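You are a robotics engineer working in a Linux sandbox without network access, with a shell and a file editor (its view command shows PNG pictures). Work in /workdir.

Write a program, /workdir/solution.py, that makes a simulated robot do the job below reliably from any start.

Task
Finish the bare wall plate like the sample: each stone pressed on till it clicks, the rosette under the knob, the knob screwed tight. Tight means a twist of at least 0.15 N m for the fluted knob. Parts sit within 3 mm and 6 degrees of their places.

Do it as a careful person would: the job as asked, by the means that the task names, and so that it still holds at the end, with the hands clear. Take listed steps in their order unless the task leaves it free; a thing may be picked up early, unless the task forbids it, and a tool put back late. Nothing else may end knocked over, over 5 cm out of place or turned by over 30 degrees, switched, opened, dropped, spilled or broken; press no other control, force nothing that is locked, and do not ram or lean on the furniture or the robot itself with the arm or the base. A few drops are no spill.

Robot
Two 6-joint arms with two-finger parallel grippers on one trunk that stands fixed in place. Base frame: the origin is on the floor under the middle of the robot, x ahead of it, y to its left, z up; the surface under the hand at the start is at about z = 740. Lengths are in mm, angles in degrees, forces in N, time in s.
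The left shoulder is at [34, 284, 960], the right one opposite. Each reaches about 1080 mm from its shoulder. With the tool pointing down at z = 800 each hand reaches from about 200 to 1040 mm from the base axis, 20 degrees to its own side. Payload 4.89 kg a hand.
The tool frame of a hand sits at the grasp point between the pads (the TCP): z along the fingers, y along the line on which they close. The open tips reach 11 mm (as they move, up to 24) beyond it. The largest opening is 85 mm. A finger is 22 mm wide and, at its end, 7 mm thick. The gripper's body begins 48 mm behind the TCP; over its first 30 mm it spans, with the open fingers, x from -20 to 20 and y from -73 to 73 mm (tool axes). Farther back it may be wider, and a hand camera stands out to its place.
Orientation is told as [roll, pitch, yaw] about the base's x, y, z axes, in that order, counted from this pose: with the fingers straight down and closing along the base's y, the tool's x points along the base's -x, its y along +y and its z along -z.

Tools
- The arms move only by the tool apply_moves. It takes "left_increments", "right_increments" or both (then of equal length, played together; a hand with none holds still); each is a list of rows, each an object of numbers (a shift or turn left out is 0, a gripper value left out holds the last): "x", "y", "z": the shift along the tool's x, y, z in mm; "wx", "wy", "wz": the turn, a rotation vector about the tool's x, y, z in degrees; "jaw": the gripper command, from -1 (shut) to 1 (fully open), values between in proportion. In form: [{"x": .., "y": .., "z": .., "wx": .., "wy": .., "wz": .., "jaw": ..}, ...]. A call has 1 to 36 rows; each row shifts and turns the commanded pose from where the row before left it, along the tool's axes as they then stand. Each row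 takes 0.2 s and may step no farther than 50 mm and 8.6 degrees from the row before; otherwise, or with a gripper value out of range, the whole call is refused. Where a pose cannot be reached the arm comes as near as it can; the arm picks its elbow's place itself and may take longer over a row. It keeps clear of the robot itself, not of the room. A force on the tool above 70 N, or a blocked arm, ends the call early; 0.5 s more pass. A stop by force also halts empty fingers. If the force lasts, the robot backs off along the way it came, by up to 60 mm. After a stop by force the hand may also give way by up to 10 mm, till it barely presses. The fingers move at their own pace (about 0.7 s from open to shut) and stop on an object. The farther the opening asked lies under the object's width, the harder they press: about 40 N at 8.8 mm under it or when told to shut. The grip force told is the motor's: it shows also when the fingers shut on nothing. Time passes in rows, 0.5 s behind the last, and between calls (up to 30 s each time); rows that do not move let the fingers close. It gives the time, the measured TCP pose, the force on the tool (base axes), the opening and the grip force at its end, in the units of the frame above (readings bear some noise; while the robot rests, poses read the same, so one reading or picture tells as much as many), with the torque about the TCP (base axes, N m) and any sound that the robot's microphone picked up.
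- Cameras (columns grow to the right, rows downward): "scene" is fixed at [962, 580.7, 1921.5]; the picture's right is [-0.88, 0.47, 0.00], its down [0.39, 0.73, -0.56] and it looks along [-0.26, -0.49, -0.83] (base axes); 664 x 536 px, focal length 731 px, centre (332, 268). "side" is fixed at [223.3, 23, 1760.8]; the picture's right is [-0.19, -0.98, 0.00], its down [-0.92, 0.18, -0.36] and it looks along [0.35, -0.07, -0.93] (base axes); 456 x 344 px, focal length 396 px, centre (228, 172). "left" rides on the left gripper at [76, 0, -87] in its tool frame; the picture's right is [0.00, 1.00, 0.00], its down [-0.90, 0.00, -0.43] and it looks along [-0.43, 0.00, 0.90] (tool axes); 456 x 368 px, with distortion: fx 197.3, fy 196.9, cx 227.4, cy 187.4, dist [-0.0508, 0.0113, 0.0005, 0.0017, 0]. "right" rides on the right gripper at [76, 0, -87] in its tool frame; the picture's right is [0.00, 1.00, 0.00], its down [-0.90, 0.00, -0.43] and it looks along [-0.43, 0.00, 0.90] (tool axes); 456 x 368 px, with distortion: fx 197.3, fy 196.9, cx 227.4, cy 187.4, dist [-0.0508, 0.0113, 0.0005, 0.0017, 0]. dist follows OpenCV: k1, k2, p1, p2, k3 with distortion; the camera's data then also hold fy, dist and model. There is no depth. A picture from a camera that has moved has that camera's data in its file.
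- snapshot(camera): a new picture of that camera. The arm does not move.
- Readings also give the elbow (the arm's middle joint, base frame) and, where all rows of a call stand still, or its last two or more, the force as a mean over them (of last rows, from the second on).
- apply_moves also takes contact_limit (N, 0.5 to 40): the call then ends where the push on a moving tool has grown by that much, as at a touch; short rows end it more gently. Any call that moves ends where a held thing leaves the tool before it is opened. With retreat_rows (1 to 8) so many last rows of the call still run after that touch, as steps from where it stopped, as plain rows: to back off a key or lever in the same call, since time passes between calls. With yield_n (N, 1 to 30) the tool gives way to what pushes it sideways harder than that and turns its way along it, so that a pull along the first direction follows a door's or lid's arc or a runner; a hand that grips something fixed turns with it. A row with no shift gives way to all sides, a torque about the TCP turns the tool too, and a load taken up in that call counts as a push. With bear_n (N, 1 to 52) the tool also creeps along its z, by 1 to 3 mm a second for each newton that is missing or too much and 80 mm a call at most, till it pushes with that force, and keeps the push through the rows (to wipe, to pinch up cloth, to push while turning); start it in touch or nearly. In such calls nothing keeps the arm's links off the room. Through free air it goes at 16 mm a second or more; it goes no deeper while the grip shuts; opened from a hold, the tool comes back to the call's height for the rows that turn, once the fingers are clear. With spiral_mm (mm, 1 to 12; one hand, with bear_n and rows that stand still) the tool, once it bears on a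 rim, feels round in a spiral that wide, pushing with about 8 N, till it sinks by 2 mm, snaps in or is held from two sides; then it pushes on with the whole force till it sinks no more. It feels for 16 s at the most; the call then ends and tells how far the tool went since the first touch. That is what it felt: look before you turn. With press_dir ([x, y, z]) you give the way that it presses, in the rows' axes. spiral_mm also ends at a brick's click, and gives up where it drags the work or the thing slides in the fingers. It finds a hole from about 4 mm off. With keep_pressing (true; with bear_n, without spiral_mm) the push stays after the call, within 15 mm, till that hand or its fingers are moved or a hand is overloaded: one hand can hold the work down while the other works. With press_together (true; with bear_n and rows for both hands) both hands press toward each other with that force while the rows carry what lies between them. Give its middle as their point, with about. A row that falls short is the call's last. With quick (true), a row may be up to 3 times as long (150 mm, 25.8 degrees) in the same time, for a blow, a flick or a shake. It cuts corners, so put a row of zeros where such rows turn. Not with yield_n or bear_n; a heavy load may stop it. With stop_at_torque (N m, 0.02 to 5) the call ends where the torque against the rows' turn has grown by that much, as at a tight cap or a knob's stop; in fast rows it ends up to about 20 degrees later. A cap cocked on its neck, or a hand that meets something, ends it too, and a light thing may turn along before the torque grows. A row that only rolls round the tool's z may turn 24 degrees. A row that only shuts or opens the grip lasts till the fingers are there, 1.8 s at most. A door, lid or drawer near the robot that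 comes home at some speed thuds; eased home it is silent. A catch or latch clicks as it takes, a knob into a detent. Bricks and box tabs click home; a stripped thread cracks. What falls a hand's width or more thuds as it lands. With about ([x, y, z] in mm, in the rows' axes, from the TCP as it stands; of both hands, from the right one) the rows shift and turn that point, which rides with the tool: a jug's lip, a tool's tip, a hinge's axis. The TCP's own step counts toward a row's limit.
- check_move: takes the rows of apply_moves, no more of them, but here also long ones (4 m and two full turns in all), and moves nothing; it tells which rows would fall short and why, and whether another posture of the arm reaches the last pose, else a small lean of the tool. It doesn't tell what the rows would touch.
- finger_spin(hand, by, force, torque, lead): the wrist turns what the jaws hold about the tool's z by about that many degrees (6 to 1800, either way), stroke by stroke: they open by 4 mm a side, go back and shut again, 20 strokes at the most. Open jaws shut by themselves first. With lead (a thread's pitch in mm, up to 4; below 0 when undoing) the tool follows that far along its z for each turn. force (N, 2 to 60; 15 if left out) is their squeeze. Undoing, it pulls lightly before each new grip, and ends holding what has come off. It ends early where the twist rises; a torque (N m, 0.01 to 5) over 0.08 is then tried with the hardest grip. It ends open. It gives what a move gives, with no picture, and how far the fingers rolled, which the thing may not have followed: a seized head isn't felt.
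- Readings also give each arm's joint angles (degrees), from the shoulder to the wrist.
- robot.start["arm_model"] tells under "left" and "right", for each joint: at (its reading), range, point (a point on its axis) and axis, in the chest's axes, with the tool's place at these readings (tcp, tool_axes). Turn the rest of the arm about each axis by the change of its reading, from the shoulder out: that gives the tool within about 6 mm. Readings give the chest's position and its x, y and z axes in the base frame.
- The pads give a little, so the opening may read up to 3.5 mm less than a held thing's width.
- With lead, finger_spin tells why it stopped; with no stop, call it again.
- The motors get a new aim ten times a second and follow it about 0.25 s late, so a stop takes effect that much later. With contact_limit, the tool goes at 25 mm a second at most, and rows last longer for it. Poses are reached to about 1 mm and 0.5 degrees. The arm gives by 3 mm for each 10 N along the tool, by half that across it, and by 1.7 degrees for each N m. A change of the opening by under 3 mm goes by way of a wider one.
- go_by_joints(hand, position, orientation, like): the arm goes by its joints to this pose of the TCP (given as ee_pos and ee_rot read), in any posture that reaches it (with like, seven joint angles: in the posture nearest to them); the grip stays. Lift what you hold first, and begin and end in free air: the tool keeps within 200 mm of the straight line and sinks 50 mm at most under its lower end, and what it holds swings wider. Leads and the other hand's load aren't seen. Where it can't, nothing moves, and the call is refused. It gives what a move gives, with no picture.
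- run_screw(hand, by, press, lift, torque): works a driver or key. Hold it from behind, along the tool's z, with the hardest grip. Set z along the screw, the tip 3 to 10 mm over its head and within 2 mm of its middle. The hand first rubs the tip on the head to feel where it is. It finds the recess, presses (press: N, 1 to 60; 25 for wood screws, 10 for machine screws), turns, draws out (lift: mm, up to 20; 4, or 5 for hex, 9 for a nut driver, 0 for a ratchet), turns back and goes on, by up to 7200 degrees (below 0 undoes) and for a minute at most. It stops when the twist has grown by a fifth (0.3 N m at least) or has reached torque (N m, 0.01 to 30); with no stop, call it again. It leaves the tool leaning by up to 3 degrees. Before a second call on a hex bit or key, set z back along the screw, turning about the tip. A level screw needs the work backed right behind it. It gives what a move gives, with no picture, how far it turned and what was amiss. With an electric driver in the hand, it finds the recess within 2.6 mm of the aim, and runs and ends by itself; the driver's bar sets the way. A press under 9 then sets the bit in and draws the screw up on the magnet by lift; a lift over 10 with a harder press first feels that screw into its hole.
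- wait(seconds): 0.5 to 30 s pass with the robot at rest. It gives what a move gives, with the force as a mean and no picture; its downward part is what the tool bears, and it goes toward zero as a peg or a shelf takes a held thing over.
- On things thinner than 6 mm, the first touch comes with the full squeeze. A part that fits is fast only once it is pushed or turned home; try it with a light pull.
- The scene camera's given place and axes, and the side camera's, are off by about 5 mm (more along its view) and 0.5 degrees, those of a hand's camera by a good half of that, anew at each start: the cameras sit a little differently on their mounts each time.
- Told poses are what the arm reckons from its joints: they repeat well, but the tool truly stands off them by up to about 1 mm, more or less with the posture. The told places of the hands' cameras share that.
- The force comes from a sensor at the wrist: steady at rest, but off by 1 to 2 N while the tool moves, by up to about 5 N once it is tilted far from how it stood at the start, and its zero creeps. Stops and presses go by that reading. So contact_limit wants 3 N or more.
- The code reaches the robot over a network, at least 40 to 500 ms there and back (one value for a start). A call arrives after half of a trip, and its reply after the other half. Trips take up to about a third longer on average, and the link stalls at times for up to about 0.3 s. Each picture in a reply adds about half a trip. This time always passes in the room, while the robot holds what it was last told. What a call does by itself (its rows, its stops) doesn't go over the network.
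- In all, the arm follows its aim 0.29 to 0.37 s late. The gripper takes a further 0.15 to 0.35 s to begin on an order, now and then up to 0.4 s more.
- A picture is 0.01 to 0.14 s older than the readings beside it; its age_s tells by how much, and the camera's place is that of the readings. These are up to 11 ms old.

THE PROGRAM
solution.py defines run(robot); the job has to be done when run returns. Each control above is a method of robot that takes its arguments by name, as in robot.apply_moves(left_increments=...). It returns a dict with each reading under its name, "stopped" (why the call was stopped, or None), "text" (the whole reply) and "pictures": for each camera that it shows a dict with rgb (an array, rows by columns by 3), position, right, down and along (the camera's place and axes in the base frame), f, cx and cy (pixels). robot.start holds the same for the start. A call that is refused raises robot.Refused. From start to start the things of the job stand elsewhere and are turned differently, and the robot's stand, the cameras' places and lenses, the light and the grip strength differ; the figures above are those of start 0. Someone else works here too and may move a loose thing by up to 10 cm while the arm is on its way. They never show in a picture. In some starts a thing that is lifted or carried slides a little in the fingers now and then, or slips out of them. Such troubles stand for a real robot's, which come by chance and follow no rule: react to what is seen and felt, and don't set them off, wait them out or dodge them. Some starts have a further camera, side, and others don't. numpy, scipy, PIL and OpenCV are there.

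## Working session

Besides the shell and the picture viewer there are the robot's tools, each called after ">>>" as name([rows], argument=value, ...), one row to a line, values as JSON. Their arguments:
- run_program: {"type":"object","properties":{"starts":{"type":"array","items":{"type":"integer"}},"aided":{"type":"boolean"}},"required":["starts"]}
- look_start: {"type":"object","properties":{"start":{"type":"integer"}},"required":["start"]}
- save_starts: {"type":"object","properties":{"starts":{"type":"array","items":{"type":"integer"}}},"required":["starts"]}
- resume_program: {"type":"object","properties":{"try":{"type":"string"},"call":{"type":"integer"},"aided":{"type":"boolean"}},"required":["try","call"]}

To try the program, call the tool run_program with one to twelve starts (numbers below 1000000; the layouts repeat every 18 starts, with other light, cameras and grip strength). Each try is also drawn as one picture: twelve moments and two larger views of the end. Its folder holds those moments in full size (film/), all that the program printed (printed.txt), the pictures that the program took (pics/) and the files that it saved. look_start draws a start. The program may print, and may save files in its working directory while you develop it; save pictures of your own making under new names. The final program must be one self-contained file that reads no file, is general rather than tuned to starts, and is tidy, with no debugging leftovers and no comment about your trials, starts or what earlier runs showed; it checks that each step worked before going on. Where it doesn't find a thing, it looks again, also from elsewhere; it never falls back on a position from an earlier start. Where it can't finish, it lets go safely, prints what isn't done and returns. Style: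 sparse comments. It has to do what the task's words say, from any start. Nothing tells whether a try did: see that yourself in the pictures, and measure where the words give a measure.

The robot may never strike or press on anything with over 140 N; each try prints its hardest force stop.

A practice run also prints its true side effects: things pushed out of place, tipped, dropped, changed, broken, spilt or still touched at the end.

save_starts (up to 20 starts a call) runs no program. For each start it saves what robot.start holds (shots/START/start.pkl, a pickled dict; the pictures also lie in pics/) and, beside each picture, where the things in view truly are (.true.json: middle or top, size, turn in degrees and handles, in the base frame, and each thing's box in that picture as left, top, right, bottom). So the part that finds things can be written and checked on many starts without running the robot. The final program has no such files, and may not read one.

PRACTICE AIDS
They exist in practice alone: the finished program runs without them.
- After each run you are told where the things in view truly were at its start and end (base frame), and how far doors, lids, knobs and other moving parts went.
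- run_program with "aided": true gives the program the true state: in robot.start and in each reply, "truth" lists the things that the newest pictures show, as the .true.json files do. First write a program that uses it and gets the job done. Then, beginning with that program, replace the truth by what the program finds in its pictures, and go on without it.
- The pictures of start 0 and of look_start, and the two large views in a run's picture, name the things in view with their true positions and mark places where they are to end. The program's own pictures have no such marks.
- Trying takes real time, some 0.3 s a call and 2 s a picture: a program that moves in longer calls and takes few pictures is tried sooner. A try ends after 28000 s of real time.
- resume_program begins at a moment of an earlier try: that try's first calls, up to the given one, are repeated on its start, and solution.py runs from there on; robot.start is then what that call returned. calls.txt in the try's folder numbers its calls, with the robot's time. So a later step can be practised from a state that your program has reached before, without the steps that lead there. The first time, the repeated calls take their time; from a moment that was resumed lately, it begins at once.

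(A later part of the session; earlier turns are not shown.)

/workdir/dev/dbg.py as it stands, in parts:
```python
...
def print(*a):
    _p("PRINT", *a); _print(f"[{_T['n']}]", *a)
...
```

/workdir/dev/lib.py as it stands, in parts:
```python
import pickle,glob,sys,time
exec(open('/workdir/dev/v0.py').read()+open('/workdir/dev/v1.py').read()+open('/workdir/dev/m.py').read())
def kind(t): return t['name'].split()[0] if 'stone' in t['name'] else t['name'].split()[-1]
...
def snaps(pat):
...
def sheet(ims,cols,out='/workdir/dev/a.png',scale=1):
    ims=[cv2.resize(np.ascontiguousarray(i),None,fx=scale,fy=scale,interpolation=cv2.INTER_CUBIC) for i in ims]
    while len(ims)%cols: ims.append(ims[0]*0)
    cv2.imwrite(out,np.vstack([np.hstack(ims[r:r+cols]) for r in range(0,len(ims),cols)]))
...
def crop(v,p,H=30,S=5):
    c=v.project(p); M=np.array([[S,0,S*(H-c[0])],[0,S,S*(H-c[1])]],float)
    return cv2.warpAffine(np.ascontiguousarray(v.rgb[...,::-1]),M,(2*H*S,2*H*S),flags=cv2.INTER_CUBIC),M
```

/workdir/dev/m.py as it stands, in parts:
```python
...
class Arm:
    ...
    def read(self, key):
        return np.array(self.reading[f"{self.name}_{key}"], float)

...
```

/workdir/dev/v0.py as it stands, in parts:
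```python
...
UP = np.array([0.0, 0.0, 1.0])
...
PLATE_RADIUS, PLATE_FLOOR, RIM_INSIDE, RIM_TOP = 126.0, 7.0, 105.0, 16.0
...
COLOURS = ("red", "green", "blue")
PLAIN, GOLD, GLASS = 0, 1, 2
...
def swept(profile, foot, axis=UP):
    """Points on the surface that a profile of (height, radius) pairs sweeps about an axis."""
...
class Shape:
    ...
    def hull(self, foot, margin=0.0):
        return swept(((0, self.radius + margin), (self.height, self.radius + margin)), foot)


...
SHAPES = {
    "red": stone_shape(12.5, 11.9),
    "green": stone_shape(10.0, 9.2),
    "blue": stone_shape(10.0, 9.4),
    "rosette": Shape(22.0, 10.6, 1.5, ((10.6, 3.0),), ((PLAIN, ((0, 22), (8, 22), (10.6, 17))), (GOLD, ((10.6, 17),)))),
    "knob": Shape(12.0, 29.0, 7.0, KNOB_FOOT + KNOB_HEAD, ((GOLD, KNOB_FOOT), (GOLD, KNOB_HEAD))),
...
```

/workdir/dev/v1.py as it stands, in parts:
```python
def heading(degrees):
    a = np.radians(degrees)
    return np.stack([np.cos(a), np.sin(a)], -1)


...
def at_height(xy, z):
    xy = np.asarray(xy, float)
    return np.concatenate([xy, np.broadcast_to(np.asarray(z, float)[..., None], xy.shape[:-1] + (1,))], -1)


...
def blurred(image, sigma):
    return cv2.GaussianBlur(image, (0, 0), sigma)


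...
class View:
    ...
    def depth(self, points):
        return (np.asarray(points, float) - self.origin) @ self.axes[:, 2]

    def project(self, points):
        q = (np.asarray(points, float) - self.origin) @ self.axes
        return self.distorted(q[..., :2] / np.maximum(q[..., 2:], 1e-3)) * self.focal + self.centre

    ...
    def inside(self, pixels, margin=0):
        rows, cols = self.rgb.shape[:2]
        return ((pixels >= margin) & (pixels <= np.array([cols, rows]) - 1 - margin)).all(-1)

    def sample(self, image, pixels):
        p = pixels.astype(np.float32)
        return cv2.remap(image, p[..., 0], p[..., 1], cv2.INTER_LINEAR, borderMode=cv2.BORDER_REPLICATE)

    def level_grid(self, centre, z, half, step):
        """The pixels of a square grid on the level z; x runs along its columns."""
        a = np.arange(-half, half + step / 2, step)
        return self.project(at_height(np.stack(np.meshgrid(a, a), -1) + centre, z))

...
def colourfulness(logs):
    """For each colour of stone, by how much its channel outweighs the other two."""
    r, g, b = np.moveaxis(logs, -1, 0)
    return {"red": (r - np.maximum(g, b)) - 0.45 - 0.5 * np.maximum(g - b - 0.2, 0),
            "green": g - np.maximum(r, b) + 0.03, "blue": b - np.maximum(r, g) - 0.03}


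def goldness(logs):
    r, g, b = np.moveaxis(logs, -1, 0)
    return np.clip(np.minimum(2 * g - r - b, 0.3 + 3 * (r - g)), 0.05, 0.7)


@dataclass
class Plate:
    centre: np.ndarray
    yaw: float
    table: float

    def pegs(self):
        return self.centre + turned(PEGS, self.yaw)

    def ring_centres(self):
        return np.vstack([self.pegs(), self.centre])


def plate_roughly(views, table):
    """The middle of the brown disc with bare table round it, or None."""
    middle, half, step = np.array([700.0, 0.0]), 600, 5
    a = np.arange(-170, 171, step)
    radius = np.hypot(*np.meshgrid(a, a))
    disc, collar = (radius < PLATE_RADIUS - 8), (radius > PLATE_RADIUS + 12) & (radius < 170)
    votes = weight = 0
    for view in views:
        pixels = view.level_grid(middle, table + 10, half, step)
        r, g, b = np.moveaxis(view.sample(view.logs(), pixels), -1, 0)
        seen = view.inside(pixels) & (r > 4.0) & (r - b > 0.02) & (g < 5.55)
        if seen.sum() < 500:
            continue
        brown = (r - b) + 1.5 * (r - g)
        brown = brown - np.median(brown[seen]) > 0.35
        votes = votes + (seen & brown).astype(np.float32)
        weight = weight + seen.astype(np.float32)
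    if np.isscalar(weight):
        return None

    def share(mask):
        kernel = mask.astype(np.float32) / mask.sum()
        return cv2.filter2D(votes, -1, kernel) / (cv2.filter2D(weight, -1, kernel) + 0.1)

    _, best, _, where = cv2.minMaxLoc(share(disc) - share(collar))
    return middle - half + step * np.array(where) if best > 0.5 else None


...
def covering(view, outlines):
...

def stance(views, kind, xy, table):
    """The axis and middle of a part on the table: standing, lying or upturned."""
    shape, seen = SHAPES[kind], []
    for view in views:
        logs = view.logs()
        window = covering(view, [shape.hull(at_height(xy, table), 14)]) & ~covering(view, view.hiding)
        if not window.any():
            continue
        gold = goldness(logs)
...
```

View /workdir/dev/a.png

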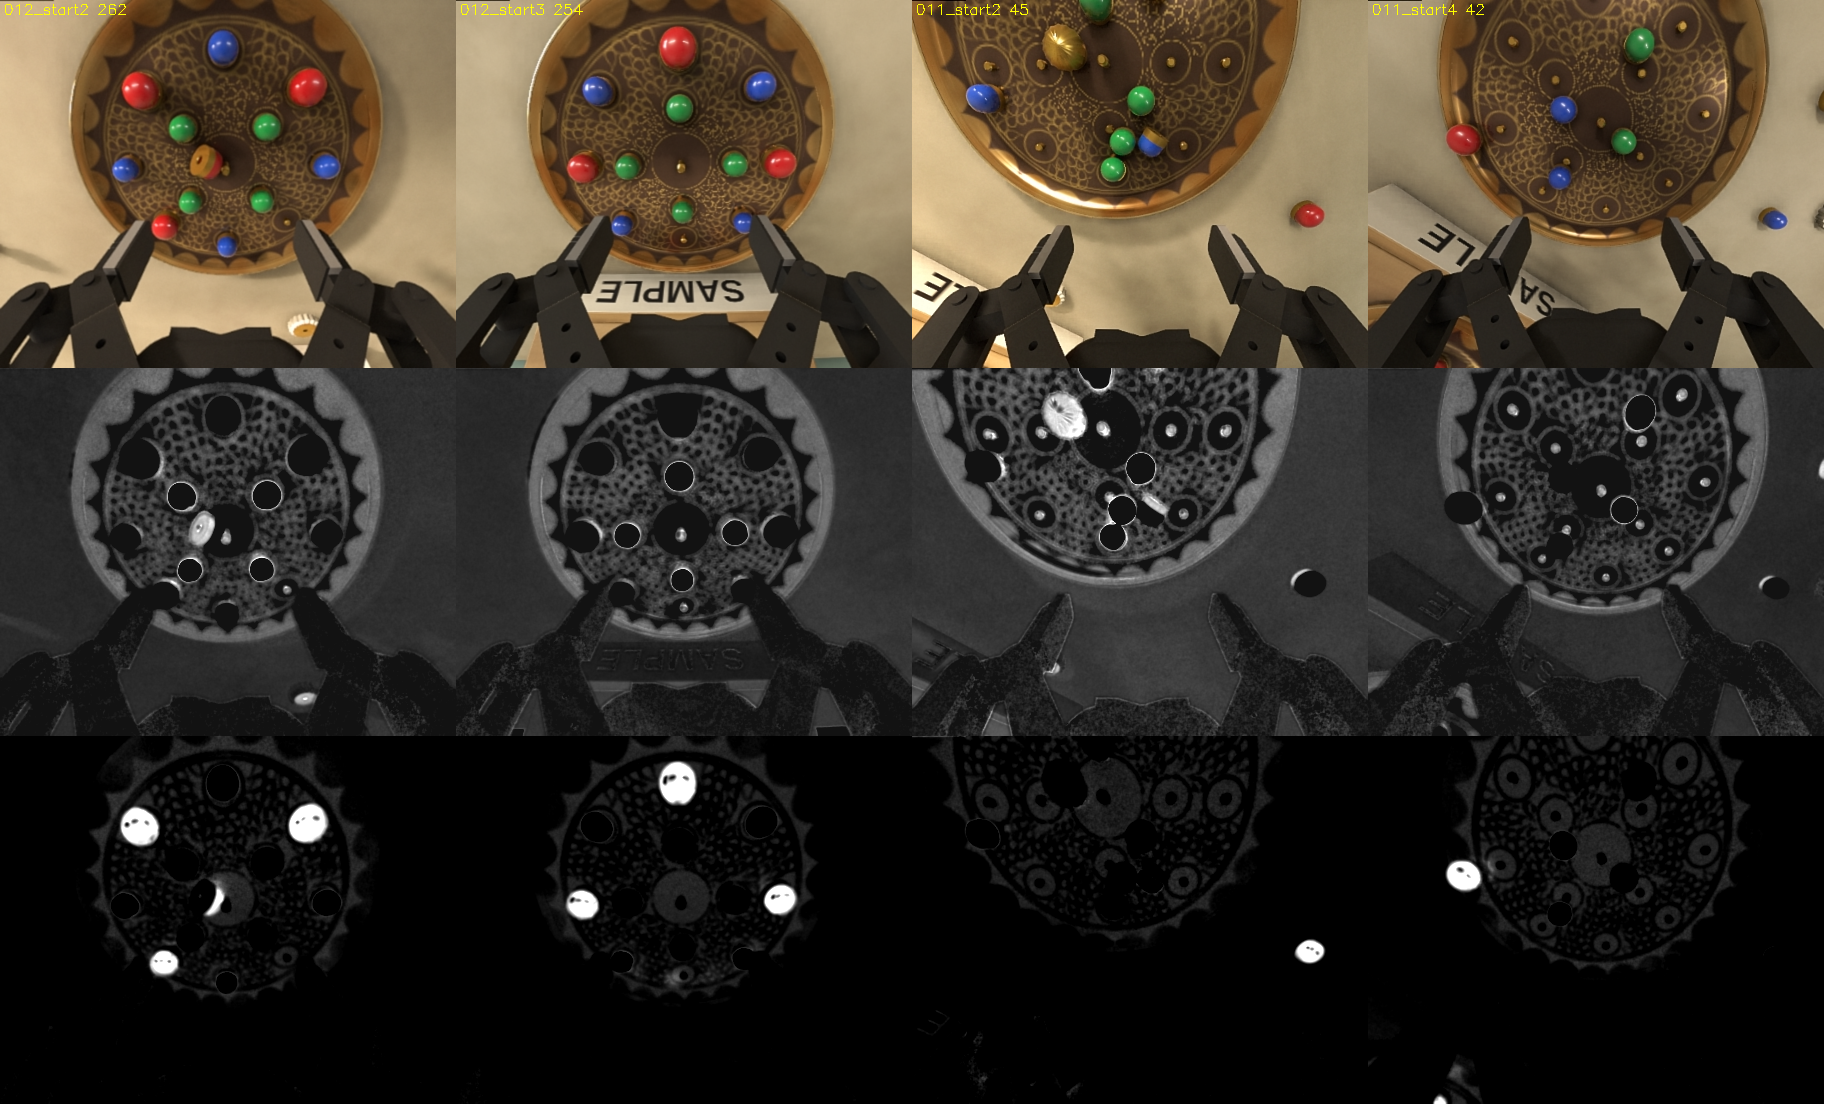

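```bash
cd /workdir; grep -n "screw_knob" runs/012_start7/log.txt | grep -v "snap\|start_knob" | cut -c1-330 | head -40; echo; grep -n "screw_knob" runs/012_start0/log.txt | grep -v "snap\|start_knob" | cut -c1-330 | head -20; grep -n "finger_spin" runs/012_start7/calls.txt | head -5
```

```text
397:316 533.5 r screw_knob [712.4, 16.4, 793.9] [0.0, 0.7, 3.7] F [0.3, -0.6, -0.4] Tz -0.01 w 35.6 0.2  {'fingers rolled': 720.0, 'strokes': 6}
398:317 534.4 r screw_knob [713.0, 15.9, 792.7] [-0.3, 0.3, 3.7] F [-0.2, -0.1, -0.2] Tz -0.03 w 35.6 0.2  
399:318 585.4 r screw_knob [712.6, 16.4, 791.9] [-0.9, 0.0, 3.8] F [-0.1, -0.4, -0.2] Tz -0.02 w 35.6 0.0  {'fingers rolled': 720.0, 'strokes': 6}
400:319 586.4 r screw_knob [712.4, 15.9, 791.0] [-0.4, -0.3, 3.8] F [0.1, -0.4, -0.1] Tz -0.03 w 35.6 0.1  
401:320 637.6 r screw_knob [713.2, 16.2, 789.8] [-0.9, -0.9, 3.9] F [-0.7, -0.4, -0.3] Tz -0.02 w 35.6 0.0  {'fingers rolled': 720.0, 'strokes': 6}
402:321 638.5 r screw_knob [713.1, 16.2, 788.7] [0.1, -0.3, 3.9] F [-0.4, -0.1, -0.2] Tz -0.02 w 35.6 0.0  
403:322 669.5 r screw_knob [712.5, 16.4, 788.8] [0.0, -0.3, 5.8] F [-0.4, -0.3, -0.3] Tz 0.0 w 35.6 0.0 it turns too hard, or the strokes slip, at about 0.22 N m {'fingers rolled': 137.0, 'strokes': 4}
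404:323 670.4 r screw_knob [712.5, 16.4, 788.9] [0.0, -0.3, 4.1] F [-0.2, -0.4, 0.2] Tz -0.03 w 35.6 0.1  
405:324 671.9 r screw_knob/grip [712.5, 16.4, 789.0] [0.0, -0.3, 4.0] F [-0.5, -0.3, 0.3] Tz -0.03 w 23.9 20.8  
406:325 677.0 r screw_knob [712.5, 16.4, 789.0] [0.1, 0.1, -6.0] F [-0.5, -0.5, 0.1] Tz -0.02 w 23.7 20.8 STOP 11 (right hand): the torque grew by the amount asked; the commanded pose is now the measured on 
408:326 678.5 r screw_knob/grip [712.5, 16.4, 789.0] [0.1, 0.1, -6.0] F [-0.3, -0.4, -0.1] Tz 0.0 w 30.8 0.0  
409:327 743.9 r screw_knob [712.7, 16.3, 788.7] [-0.1, 0.1, -10.3] F [-0.4, -0.3, 0.3] Tz -0.04 w 36.8 0.0 the twist at the wrist rose to the torque asked for {'fingers rolled': 533.0, 'strokes': 8}
410:328 745.2 r screw_knob [712.7, 16.3, 788.7] [-0.1, 0.1, 4.2] F [-0.2, -0.2, 0.2] Tz -0.02 w 36.8 0.0  
411:329 746.7 r screw_knob/grip [712.7, 16.4, 788.7] [-0.1, 0.1, 4.2] F [0.5, -0.1, 0.0] Tz -0.02 w 23.9 20.8  
412:330 753.0 r screw_knob [712.6, 16.3, 788.7] [-0.1, 0.1, -10.1] F [-0.7, 0.0, 0.1] Tz -0.04 w 23.7 21.0 STOP 15 (right hand): the torque grew by the amount asked; the commanded pose is now the measured on 
414:331 754.5 r screw_knob/grip [712.6, 16.3, 788.7] [-0.1, 0.1, -10.1] F [-0.2, -0.2, 0.1] Tz -0.02 w 30.8 0.1  
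415:332 782.5 r screw_knob [712.5, 16.4, 788.5] [0.0, 0.1, 30.7] F [-0.8, -0.4, 0.4] Tz -0.04 w 35.6 0.0 the twist at the wrist rose to the torque asked for {'fingers rolled': 121.0, 'strokes': 4}
416:333 784.0 r screw_knob [713.2, 15.9, 789.6] [0.0, 0.2, 3.6] F [-0.3, -0.2, 0.3] Tz -0.03 w 35.6 0.0  
417:334 785.7 r screw_knob/grip [713.2, 16.2, 789.6] [0.0, 0.1, 3.7] F [0.2, 1.6, 0.5] Tz 0.01 w 23.9 20.7  
418:335 792.9 r screw_knob [712.9, 16.0, 789.5] [0.0, 0.2, -16.0] F [-0.5, -0.6, 0.4] Tz 0.12 w 23.9 20.7  
420:336 794.4 r screw_knob/grip [712.9, 16.0, 789.5] [0.0, 0.2, -16.5] F [-0.6, 0.0, 0.4] Tz -0.01 w 30.8 0.0  
421:337 822.4 r screw_knob [712.5, 16.5, 789.5] [-0.1, 0.2, 41.0] F [-0.6, -0.3, 0.0] Tz -0.02 w 35.6 0.3 the twist at the wrist rose to the torque asked for {'fingers rolled': 112.0, 'strokes': 4}
422:338 824.3 r screw_knob [713.2, 16.0, 788.5] [-0.1, 0.2, 3.7] F [-0.4, 0.0, 0.0] Tz -0.02 w 35.6 0.1  
423:339 825.8 r screw_knob/grip [713.2, 16.2, 788.7] [0.0, 0.2, 3.7] F [-1.3, 0.5, 1.4] Tz -0.01 w 23.9 21.2  
424:340 832.3 r screw_knob [712.9, 16.0, 788.6] [0.0, 0.3, -12.7] F [-0.8, 0.0, 0.2] Tz -0.03 w 23.7 21.4 STOP 18 (right hand): the torque grew by the amount asked; the commanded pose is now the measured on 
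426:341 833.9 r screw_knob/grip [712.9, 16.0, 788.6] [0.0, 0.3, -12.5] F [-0.5, 0.0, 0.1] Tz -0.03 w 30.8 0.1  
427:342 888.1 r screw_knob [711.9, 16.2, 787.7] [-0.1, -0.1, -3.1] F [-0.3, -0.1, 0.1] Tz -0.02 w 35.6 0.0 it turns too hard, or the strokes slip, at about 0.21 N m {'fingers rolled': 317.0, 'strokes': 7}
428:343 889.0 r screw_knob [713.4, 16.5, 788.8] [-0.1, -0.1, 3.8] F [-0.7, 0.2, 0.2] Tz -0.02 w 35.6 0.0  
429:344 890.6 r screw_knob/grip [713.4, 16.3, 788.9] [-0.2, -0.1, 3.8] F [-0.6, -1.8, 1.1] Tz -0.05 w 23.7 20.7  
430:345 897.0 r screw_knob [713.2, 16.0, 788.9] [-0.1, -0.1, -15.0] F [-0.4, 0.0, 0.2] Tz -0.12 w 23.7 20.6 STOP 20 (right hand): the torque grew by the amount asked; the commanded pose is now the measured on 
432:346 898.5 r screw_knob/grip [713.2, 16.0, 788.9] [-0.1, -0.1, -15.0] F [-0.4, -0.1, 0.1] Tz -0.02 w 30.8 0.1  
433:347 926.8 r screw_knob [712.4, 16.2, 788.9] [-0.2, 0.0, 33.0] F [-0.6, -0.1, 0.1] Tz 0.0 w 35.6 0.2 it turns too hard, or the strokes slip, at about 0.23 N m {'fingers rolled': 121.0, 'strokes': 4}
434:348 928.5 r screw_knob [712.4, 16.2, 788.9] [-0.3, 0.0, 3.5] F [0.0, 0.2, 0.3] Tz -0.02 w 35.6 0.0  
435:349 930.1 r screw_knob/grip [712.4, 16.2, 789.0] [-0.3, 0.0, 3.5] F [-0.2, -0.1, 0.3] Tz -0.03 w 23.7 20.2  
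436:350 931.2 r screw_knob [712.4, 16.2, 789.0] [-0.2, 0.0, 2.4] F [-0.3, -0.1, 0.3] Tz -0.12 w 23.7 20.9 STOP 3 (right hand): the torque grew by the amount asked; the commanded pose is now the measured one 
438:351 932.8 r screw_knob/grip [712.4, 16.2, 789.0] [-0.2, 0.0, 2.5] F [-0.3, 0.3, 0.3] Tz -0.02 w 30.8 0.1  
439:352 933.7 r screw_knob/rise [712.4, 16.3, 810.9] [-0.2, 0.0, 2.5] F [-0.7, 0.3, -0.3] Tz -0.01 w 30.8 0.1  

441:348 740.7 r screw_knob [644.2, -45.2, 793.4] [-0.1, -1.0, 2.6] F [0.1, -0.3, -0.5] Tz -0.01 w 35.1 0.1  {'fingers rolled': 720.0, 'strokes': 6}
442:349 742.1 r screw_knob [644.4, -45.3, 792.4] [-0.1, 0.1, 2.6] F [0.2, -0.3, 0.2] Tz -0.02 w 35.1 0.0  
443:350 795.1 r screw_knob [644.1, -45.3, 792.0] [0.4, -0.4, 2.7] F [0.2, 0.0, -0.2] Tz -0.02 w 35.5 0.0  {'fingers rolled': 720.0, 'strokes': 6}
444:351 796.4 r screw_knob [644.2, -44.9, 790.0] [-0.1, -0.1, 2.7] F [-0.3, 0.0, 0.1] Tz -0.01 w 35.5 0.0  
445:352 849.9 r screw_knob [644.1, -45.1, 788.5] [-0.1, 0.6, 3.0] F [0.4, -0.3, 0.0] Tz -0.02 w 35.1 0.0  {'fingers rolled': 720.0, 'strokes': 6}
446:353 851.3 r screw_knob [643.9, -45.1, 788.5] [0.1, -0.1, 2.5] F [0.2, -0.2, -0.1] Tz -0.02 w 35.1 0.1  
447:354 865.5 r screw_knob [644.0, -45.0, 788.6] [0.0, -0.1, -16.7] F [0.2, -0.3, 0.6] Tz -0.02 w 35.5 0.1 the twist at the wrist rose to the torque asked for {'fingers rolled': 7.0, 'strokes': 2}
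448:355 867.3 r screw_knob [643.9, -45.0, 788.6] [0.0, -0.1, 2.4] F [0.0, -0.5, 0.4] Tz -0.02 w 35.5 0.0  
449:356 869.5 r screw_knob/grip [643.9, -45.1, 788.7] [0.0, -0.1, 2.4] F [0.1, -2.5, 1.2] Tz -0.07 w 23.8 39.9  
450:357 871.0 r screw_knob [643.9, -45.1, 788.6] [0.0, -0.1, 1.4] F [0.7, 0.6, 0.3] Tz -0.3 w 23.8 40.2 STOP 3 (right hand): the torque grew by the amount asked; the commanded pose is now the measured one 
452:358 872.9 r screw_knob/grip [643.9, -45.1, 788.7] [-0.1, -0.1, 2.2] F [0.0, 0.1, 0.1] Tz -0.02 w 31.6 0.1  
453:359 874.2 r screw_knob/rise [643.5, -45.0, 810.6] [-0.1, -0.1, 2.2] F [-0.1, -0.5, 0.5] Tz -0.03 w 31.6 0.0  
316:316 533.5 s finger_spin
318:318 585.4 s finger_spin
320:320 637.6 s finger_spin
322:322 669.5 s finger_spin
327:327 743.9 s finger_spin
```

```bash
cd /workdir; cp dev/v1.py dev/v1_old.txt; cp dev/m.py dev/m_old.txt; python3 - <<'E'
s=open('dev/v1.py').read()
i=s.index('def stance(')
s=s[:i]+'''@dataclass
class Stance:
    """How a part lies. match is 1 where the pictures show just that."""
    kind: str
    axis: np.ndarray
    middle: np.ndarray
    match: float


def evidence(view, kind):
    """For each material of such a part, from -1 to 1, how much each pixel speaks for it."""
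    logs = view.logs()
    gold = goldness(logs)
    levels = {GOLD: np.clip((gold - np.percentile(gold, 55) - 0.3) / 0.1, -0.7, 1)}
    if kind in COLOURS:
        levels[GLASS] = np.clip((colourfulness(logs)[kind] - 0.17) / 0.1, -1, 1)
    free = ~covering(view, view.hiding)
    return {material: cv2.morphologyEx(level, cv2.MORPH_CLOSE, np.ones((3, 3), np.uint8)) * free
            for material, level in levels.items()}


def silhouette(view, shape, middle, axis, half):
    """The materials of a part as the view would show them, in a window round its middle."""
    foot, canvas = middle - axis * shape.height / 2, np.zeros((2 * half + 1, 2 * half + 1), np.uint8)
    from_top = (view.origin - foot) @ axis > shape.pieces[1][1][0][0]
    for material, profile in shape.pieces[::1 if from_top else -1]:
        pixels = view.project(swept(profile, foot, axis)) - view.project(middle) + half
        cv2.fillConvexPoly(canvas, cv2.convexHull(np.round(pixels * 8).astype(np.int32)), material, shift=3)
    return canvas


def best_stance(views, maps, kind, near, shifts, axes, heights):
    """Tries all these shifts and axes, each at the heights of the middle that heights(axis) gives."""
    shape, windows = SHAPES[kind], []
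    for view, levels in zip(views, maps):
        scale, centre = view.focal[0] / max(view.depth(near), 60), view.project(near)
        if view.inside(centre):
            half = int(1.4 * scale * np.hypot(shape.radius, shape.height / 2))
            reach = half + int(scale * (1.5 * shifts.max() + 20))
            corner = np.round(centre) - reach
            cut = np.c_[np.eye(2), -corner], (2 * reach + 1, 2 * reach + 1)
            windows.append((view, half, corner, {m: cv2.warpAffine(level, *cut) for m, level in levels.items()}))
    grid = near[:2] + np.stack(np.meshgrid(shifts, shifts), -1).reshape(-1, 2)
    best, most = Stance(kind, UP, near, 0.0), 0.0
    for axis in axes if windows else ():
        middles = np.array([at_height(grid, z) for z in heights(axis)])
        score = area = 0
        for view, half, corner, levels in windows:
            model = silhouette(view, shape, middles.mean((0, 1)), axis, half)
            total = sum(cv2.filter2D(level, -1, (model == m).astype(np.float32)) for m, level in levels.items())
            score = score + view.sample(total, view.project(middles) - corner)
            area += np.isin(model, list(levels)).sum()
        if score.max() + 0.02 * area * (axis[2] == 1) > most:
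            most = score.max() + 0.02 * area * (axis[2] == 1)
            best = Stance(kind, axis, middles.reshape(-1, 3)[score.argmax()], score.max() / area)
    return best


def directions(step, tilts):
    return [np.append(np.sin(np.radians(tilt)) * heading(a), np.cos(np.radians(tilt))) for tilt in tilts
            for a in np.linspace(0, 360, int(360 / step * np.sin(np.radians(tilt))) + 1, endpoint=False)]


def stance(views, kind, xy, floor, flat):
    """How such a part lies near xy: on a flat floor it stands, lies or is upturned, else it may lean anyhow."""
    shape, maps = SHAPES[kind], [evidence(view, kind) for view in views]

    def heights(axis):
        lowest = floor + abs(axis[2]) * shape.height / 2 + np.hypot(*axis[:2]) * shape.radius
        return [lowest] if flat else lowest + np.arange(-4, 21, 2.0)

    tilts = (0, 90, 180) if flat else np.arange(0, 181, 30)
    best = best_stance(views, maps, kind, at_height(xy, heights(UP)[0]), np.arange(-18, 19, 1.5),
                       directions(30, tilts), heights)
    axes = [axis for axis in directions(10, tilts if flat else np.arange(0, 181, 10)) if axis @ best.axis > 0.85]
    return best_stance(views, maps, kind, best.middle, np.arange(-4, 4.1, 0.5), axes, heights)


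def stray_places(views, kind, plate):
    """Up to three places on the plate where the views show something like such a part, the likeliest first."""
    half, best = PLATE_RADIUS + 8, 0
    likeness = [np.clip(np.max(list(evidence(view, kind).values()), 0), 0, 1) for view in views]
    for z in plate.table + PLATE_FLOOR + np.arange(7, 34, 3.0):
        grids = [view.level_grid(plate.centre, z, half, 1.0) for view in views]
        votes = np.sort([blurred(view.sample(image, pixels) * view.inside(pixels), 6.0)
                         for view, image, pixels in zip(views, likeness, grids)], 0)
        best = np.maximum(best, 0.6 * votes[-1] + 0.4 * votes[-2])
    places = []
    while len(places) < 3 and (peak := cv2.minMaxLoc(best))[1] > 0.25:
        places.append((plate.centre - half + np.array(peak[3]), peak[1]))
        cv2.circle(best, peak[3], 30, 0, -1)
    return places
'''
open('dev/v1.py','w').write(s)
E
cat > dev/t23.py <<'E'
exec(open('/workdir/dev/lib.py').read())
# inspections
for run in sys.argv[1:]:
    S=list(snaps(run)); sets=[]; cur=[]
    for d in S:
        if d['who'][-2:]==['inspect','plate_views']:
            cur.append(d)
            if len(cur)==4: sets.append(cur); cur=[]
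    seen=set()
    for L in sets:
        d=L[-1]; key=tuple(sorted(d['stones']))
        if key in seen: continue
        seen.add(key)
        plate=Plate(**d['plate']); views=[x['view'] for x in L]
        fixed=[SHAPES[c].hull(at_height(plate.pegs()[p],plate.table+7),0.5) for p,c in d['stones'].items()]
        for v in views: v.hiding=v.hiding+fixed
        T={}
        for x in L:
            for t in x['truth']:
                c=np.array(t['centre'])
                if 'plate' in t['name'] or c[2]>800 or np.linalg.norm(c[:2]-plate.centre)>140: continue
                if any(np.linalg.norm(c[:2]-plate.pegs()[p])<4 for p in d['stones']): continue
                T[tuple(c)]=(kind(t),t['centre'],t['tilt'])
        print(d['run'],d['i'],len(d['stones']),list(T.values()))
        for k in (COLOURS if len(d['stones'])<12 else ('rosette','knob')):
            for xy,s in stray_places(views,k,plate):
                t0=time.time(); st=stance(views,k,xy,plate.table+7,False)
                print('    ',k,xy.round(),round(float(s),2),'->',st.middle.round(1),'tilt',round(np.degrees(np.arccos(st.axis[2]))),'match',round(float(st.match),2),round(time.time()-t0,1))
E
python3 dev/t23.py '012_start2' '012_start3' '012_start0' '012_start4' '012_start7' '012_start9'
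```

```text
012_start2 29 2 [('red', [649.0, -134.0, 759.0], 116)]
     red [ 651. -136.] 0.72 -> [ 649.7 -133.6  757.7] tilt 110 match 0.4 1.6
     red [ 621. -132.] 0.3 -> [ 620.7 -131.6  751.9] tilt 0 match 0.0 1.9
     green [ 649. -138.] 0.64 -> [ 648.2 -139.1  754.7] tilt 160 match 0.33 1.6
     blue [ 649. -138.] 0.64 -> [ 648.2 -138.6  754.7] tilt 160 match 0.31 1.2
012_start2 41 4 [('red', [649.0, -134.0, 759.0], 116)]
     red [ 650. -136.] 0.71 -> [ 650.1 -134.2  757.7] tilt 110 match 0.4 1.7
     red [ 621. -128.] 0.27 -> [ 620.6 -128.2  751.9] tilt 0 match 0.0 1.4
     green [ 649. -138.] 0.64 -> [ 648.1 -138.7  754.7] tilt 160 match 0.32 1.2
     blue [ 649. -138.] 0.64 -> [ 648.1 -138.7  754.7] tilt 160 match 0.3 1.2
012_start2 51 5 [('green', [695.0, -61.0, 756.0], 0), ('red', [649.0, -134.0, 759.0], 116)]
     red [ 651. -137.] 0.73 -> [ 649.7 -134.5  757.7] tilt 110 match 0.41 1.2
     red [ 622. -129.] 0.31 -> [ 621.7 -129.   751.9] tilt 0 match 0.0 1.4
     red [683. -68.] 0.3 -> [682.7 -68.  751.9] tilt 0 match 0.0 1.2
     green [698. -61.] 0.84 -> [695.7 -62.  755.9] tilt 0 match 0.73 1.2
     green [ 649. -139.] 0.64 -> [ 648.2 -139.   754.7] tilt 160 match 0.32 1.6
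     green [670. -72.] 0.54 -> [691.7 -64.  760.7] tilt 20 match 0.57 1.4
     blue [ 649. -139.] 0.64 -> [ 648.2 -139.   754.7] tilt 160 match 0.31 1.2
     blue [683. -68.] 0.3 -> [682.7 -68.  751.9] tilt 0 match 0.0 1.4
012_start2 72 8 [('red', [648.0, -133.0, 759.0], 116)]
     red [ 648. -135.] 0.73 -> [ 648.3 -133.3  757.7] tilt 110 match 0.43 1.8
     red [ 619. -127.] 0.28 -> [ 618.8 -127.3  751.9] tilt 0 match 0.0 2.1
     green [ 648. -137.] 0.66 -> [ 646.8 -138.3  754.7] tilt 160 match 0.34 1.6
     blue [ 648. -137.] 0.66 -> [ 646.8 -138.3  754.7] tilt 160 match 0.33 1.6
012_start2 81 9 [('red', [648.0, -133.0, 759.0], 116)]
     red [ 650. -136.] 0.73 -> [ 648.6 -133.6  757.7] tilt 110 match 0.44 1.6
     red [ 621. -128.] 0.33 -> [ 642.6 -132.1  758.2] tilt 120 match 0.26 1.5
     green [ 648. -138.] 0.65 -> [ 647.1 -138.1  754.7] tilt 160 match 0.33 1.4
     blue [ 648. -138.] 0.65 -> [ 647.1 -138.1  754.7] tilt 160 match 0.32 1.7
012_start2 93 11 [('red', [648.0, -133.0, 759.0], 116)]
     red [ 648. -135.] 0.73 -> [ 648.4 -133.2  757.7] tilt 110 match 0.42 1.8
     red [ 619. -127.] 0.28 -> [ 619.4 -126.7  751.9] tilt 0 match 0.0 2.1
     green [ 647. -138.] 0.65 -> [ 646.9 -137.7  754.7] tilt 160 match 0.3 1.5
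     blue [ 647. -138.] 0.65 -> [ 646.9 -137.7  754.7] tilt 160 match 0.29 1.2
012_start3 34 3 []
     red [808. 247.] 0.42 -> [807.5 247.  751.5] tilt 0 match 0.0 0.9
     green [679. 157.] 0.39 -> [656.5 179.  753.5] tilt 0 match 0.27 0.7
     blue [788. 247.] 0.26 -> [785.5 268.  769.9] tilt 50 match 0.3 0.9
012_start3 50 6 [('red', [880.0, 195.0, 761.0], 74)]
     red [884. 196.] 0.72 -> [880.2 195.3 761.3] tilt 70 match 0.23 1.4
     red [864. 173.] 0.29 -> [878.7 194.3 762.3] tilt 80 match 0.24 1.5
     green [879. 189.] 0.51 -> [879.2 189.3 751.5] tilt 0 match 0.0 1.3
     blue [879. 189.] 0.51 -> [879.2 189.3 751.5] tilt 0 match 0.0 1.2
     blue [788. 247.] 0.27 -> [785.2 268.3 769.9] tilt 50 match 0.3 1.0
012_start3 59 7 [('red', [879.0, 195.0, 761.0], 74)]
     red [884. 196.] 0.72 -> [879.9 195.4 761.3] tilt 70 match 0.25 1.4
     red [864. 173.] 0.32 -> [879.4 194.9 760.3] tilt 80 match 0.26 1.2
     green [880. 191.] 0.53 -> [879.9 191.4 751.5] tilt 0 match 0.0 1.2
     blue [880. 191.] 0.53 -> [879.9 191.4 751.5] tilt 0 match 0.0 1.2
     blue [788. 247.] 0.29 -> [785.4 268.4 769.8] tilt 40 match 0.28 0.8
012_start3 68 8 [('red', [879.0, 195.0, 761.0], 74)]
     red [884. 196.] 0.72 -> [878.4 194.9 763.3] tilt 70 match 0.24 1.3
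     red [864. 173.] 0.3 -> [878.4 194.9 763.3] tilt 70 match 0.24 1.2
     green [879. 189.] 0.52 -> [878.9 189.4 751.5] tilt 0 match 0.0 1.2
     blue [879. 189.] 0.52 -> [878.9 189.4 751.5] tilt 0 match 0.0 1.3
     blue [787. 247.] 0.26 -> [782.4 269.4 767.9] tilt 50 match 0.08 1.2
012_start3 79 9 [('red', [883.0, 193.0, 762.0], 75)]
     red [888. 195.] 0.69 -> [882.3 192.  760.3] tilt 80 match 0.28 1.4
     green [887. 187.] 0.36 -> [869.8 173.5 759.5] tilt 0 match -0.0 1.4
     blue [887. 187.] 0.36 -> [869.8 173.5 759.5] tilt 0 match -0.0 1.5
     blue [848. 248.] 0.33 -> [847.8 247.5 751.5] tilt 0 match 0.0 1.0
012_start3 104 11 [('red', [883.0, 193.0, 762.0], 74)]
     red [888. 195.] 0.68 -> [882.7 192.7 760.3] tilt 80 match 0.28 1.7
     green [886. 186.] 0.35 -> [869.7 173.2 757.5] tilt 0 match -0.0 1.9
     blue [886. 186.] 0.35 -> [869.7 173.2 757.5] tilt 0 match -0.0 1.8
012_start0 30 3 []
     green [711.  88.] 0.61 -> [733.3 110.5 753.4] tilt 0 match 0.29 1.2
     green [685.  73.] 0.4 -> [685.3  73.5 751.4] tilt 0 match 0.0 1.2
     blue [780. -90.] 0.55 -> [802.3 -94.5 757.9] tilt 50 match 0.13 1.1
     blue [750. -86.] 0.39 -> [750.3 -85.5 751.4] tilt 0 match 0.0 1.3
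012_start0 39 4 []
     green [711.  88.] 0.62 -> [733.  110.5 751.4] tilt 0 match 0.22 1.3
     green [684.  73.] 0.39 -> [684.   73.5 751.4] tilt 0 match 0.0 1.5
     blue [780. -90.] 0.54 -> [802.  -95.  757.9] tilt 50 match 0.13 1.2
     blue [750. -86.] 0.4 -> [750.  -85.5 751.4] tilt 0 match 0.0 1.4
012_start0 48 5 []
     green [711.  88.] 0.6 -> [733.  110.1 753.4] tilt 0 match 0.25 1.4
     green [684.  73.] 0.4 -> [684.   73.1 751.4] tilt 0 match 0.0 1.4
     blue [780. -89.] 0.52 -> [802.  -94.9 757.9] tilt 50 match 0.14 0.9
     blue [750. -86.] 0.4 -> [750.  -85.9 751.4] tilt 0 match 0.0 1.0
012_start0 57 6 []
     green [711.  88.] 0.61 -> [732.9 110.  753.4] tilt 0 match 0.26 1.2
     green [684.  73.] 0.4 -> [683.9  73.  751.4] tilt 0 match 0.0 1.2
     blue [780. -89.] 0.55 -> [801.9 -94.5 757.9] tilt 50 match 0.12 1.1
     blue [750. -85.] 0.4 -> [749.9 -85.  751.4] tilt 0 match 0.0 1.1
012_start0 85 9 []
012_start0 105 12 [('rosette', [644.0, -45.0, 752.0], 0), ('knob', [645.0, -45.0, 772.0], 0)]
     rosette [647. -43.] 0.93 -> [644.9 -44.3 753.7] tilt 0 match 0.59 1.1
     rosette [617. -44.] 0.54 -> [638.9 -44.3 759.7] tilt 0 match 0.44 1.0
     knob [647. -43.] 0.93 -> [645.4 -44.3 763.3] tilt 40 match 0.78 1.2
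     knob [617. -44.] 0.54 -> [638.9 -43.8 764.1] tilt 60 match 0.74 1.1
012_start4 33 4 []
012_start4 42 5 []
012_start4 51 6 []
012_start4 69 10 []
012_start4 78 11 []
012_start4 94 12 [('rosette', [762.0, -31.0, 752.0], 0), ('knob', [762.0, -30.0, 772.0], 0)]
     rosette [767. -31.] 0.94 -> [763.6 -30.3 754.4] tilt 0 match 0.63 1.4
     rosette [737. -30.] 0.58 -> [758.6 -30.8 760.4] tilt 0 match 0.53 1.6
     rosette [796. -39.] 0.25 -> [773.6 -30.8 748.4] tilt 0 match 0.37 1.3
     knob [767. -31.] 0.94 -> [763.1 -30.8 765.7] tilt 30 match 0.83 1.3
     knob [737. -30.] 0.58 -> [758.6 -30.8 763.7] tilt 150 match 0.78 1.4
     knob [796. -39.] 0.25 -> [773.6 -31.8 755.1] tilt 90 match 0.58 1.2
012_start7 33 4 []
     blue [721. 151.] 0.44 -> [720.9 150.9 752. ] tilt 0 match 0.0 1.3
     blue [754. 151.] 0.29 -> [753.9 150.9 752. ] tilt 0 match 0.0 1.2
012_start7 42 5 []
     blue [721. 151.] 0.45 -> [720.7 151.  752. ] tilt 0 match 0.0 1.2
     blue [754. 151.] 0.31 -> [753.7 151.  752. ] tilt 0 match 0.0 1.2
012_start7 51 6 []
     blue [721. 151.] 0.44 -> [720.7 150.5 752. ] tilt 0 match 0.0 1.2
     blue [754. 151.] 0.27 -> [753.7 150.5 752. ] tilt 0 match 0.0 1.1
012_start7 69 10 []
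     blue [724. 150.] 0.36 -> [724. 150. 752.] tilt 0 match 0.0 1.2
012_start7 81 12 []
012_start9 30 3 []
     red [569. -82.] 0.26 -> [562.7 -86.6 781. ] tilt 120 match 0.4 0.5
     green [569. -82.] 0.26 -> [ 551.2 -101.6  767.1] tilt 130 match 0.78 0.4
     blue [569. -82.] 0.26 -> [ 551.2 -101.6  767.1] tilt 130 match 0.78 0.4
012_start9 39 4 []
     red [568. -82.] 0.28 -> [556.9 -93.2 775. ] tilt 120 match 0.42 0.4
     green [568. -82.] 0.28 -> [559.4 -91.2 775. ] tilt 140 match 0.76 0.3
     blue [568. -82.] 0.28 -> [559.4 -91.2 775. ] tilt 140 match 0.75 0.3
012_start9 48 5 []
012_start9 66 9 []
012_start9 81 12 []
     rosette [567. -84.] 0.25 -> [ 557.3 -101.5  772.3] tilt 80 match 0.53 0.2
     knob [567. -84.] 0.25 -> [556.8 -95.5 774.2] tilt 130 match 0.57 0.2
```

```bash
cd /workdir; cat > dev/t24.py <<'E'
exec(open('/workdir/dev/lib.py').read())
ims=[]
for run,i,p,k in (('012_start0',30,[733,110,753],'green'),('012_start0',30,[802,-94,758],'blue'),('012_start3',34,[785,268,770],'blue'),('012_start2',93,[648,-133,759],'red'),('012_start3',104,[883,193,762],'red')):
    L=[d for d in snaps(run) if i-4<d['i']<=i]; d=L[-1]; plate=Plate(**d['plate'])
    fixed=[SHAPES[c].hull(at_height(plate.pegs()[q],plate.table+7),0.5) for q,c in d['stones'].items()]
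    print(run,np.linalg.norm(p[:2]-plate.centre))
    row=[]
    for d in L:
        v=d['view']; v.hiding+=fixed; im,M=crop(v,np.array(p),H=36,S=3); ims.append(im)
        e=evidence(v,k); m=np.dstack([0*e[GOLD]+128,128+127*e[GOLD],128+127*e[GLASS]]).astype(np.uint8)
        row.append(cv2.warpAffine(m,M,im.shape[:2]))
    ims+=row
sheet(ims,8)
E
python3 dev/t24.py
```

```text
012_start0 178.05493195946926
012_start0 163.08917327141825
012_start3 157.39378564334956
012_start2 13.044439667297844
012_start3 107.02815133378975
```

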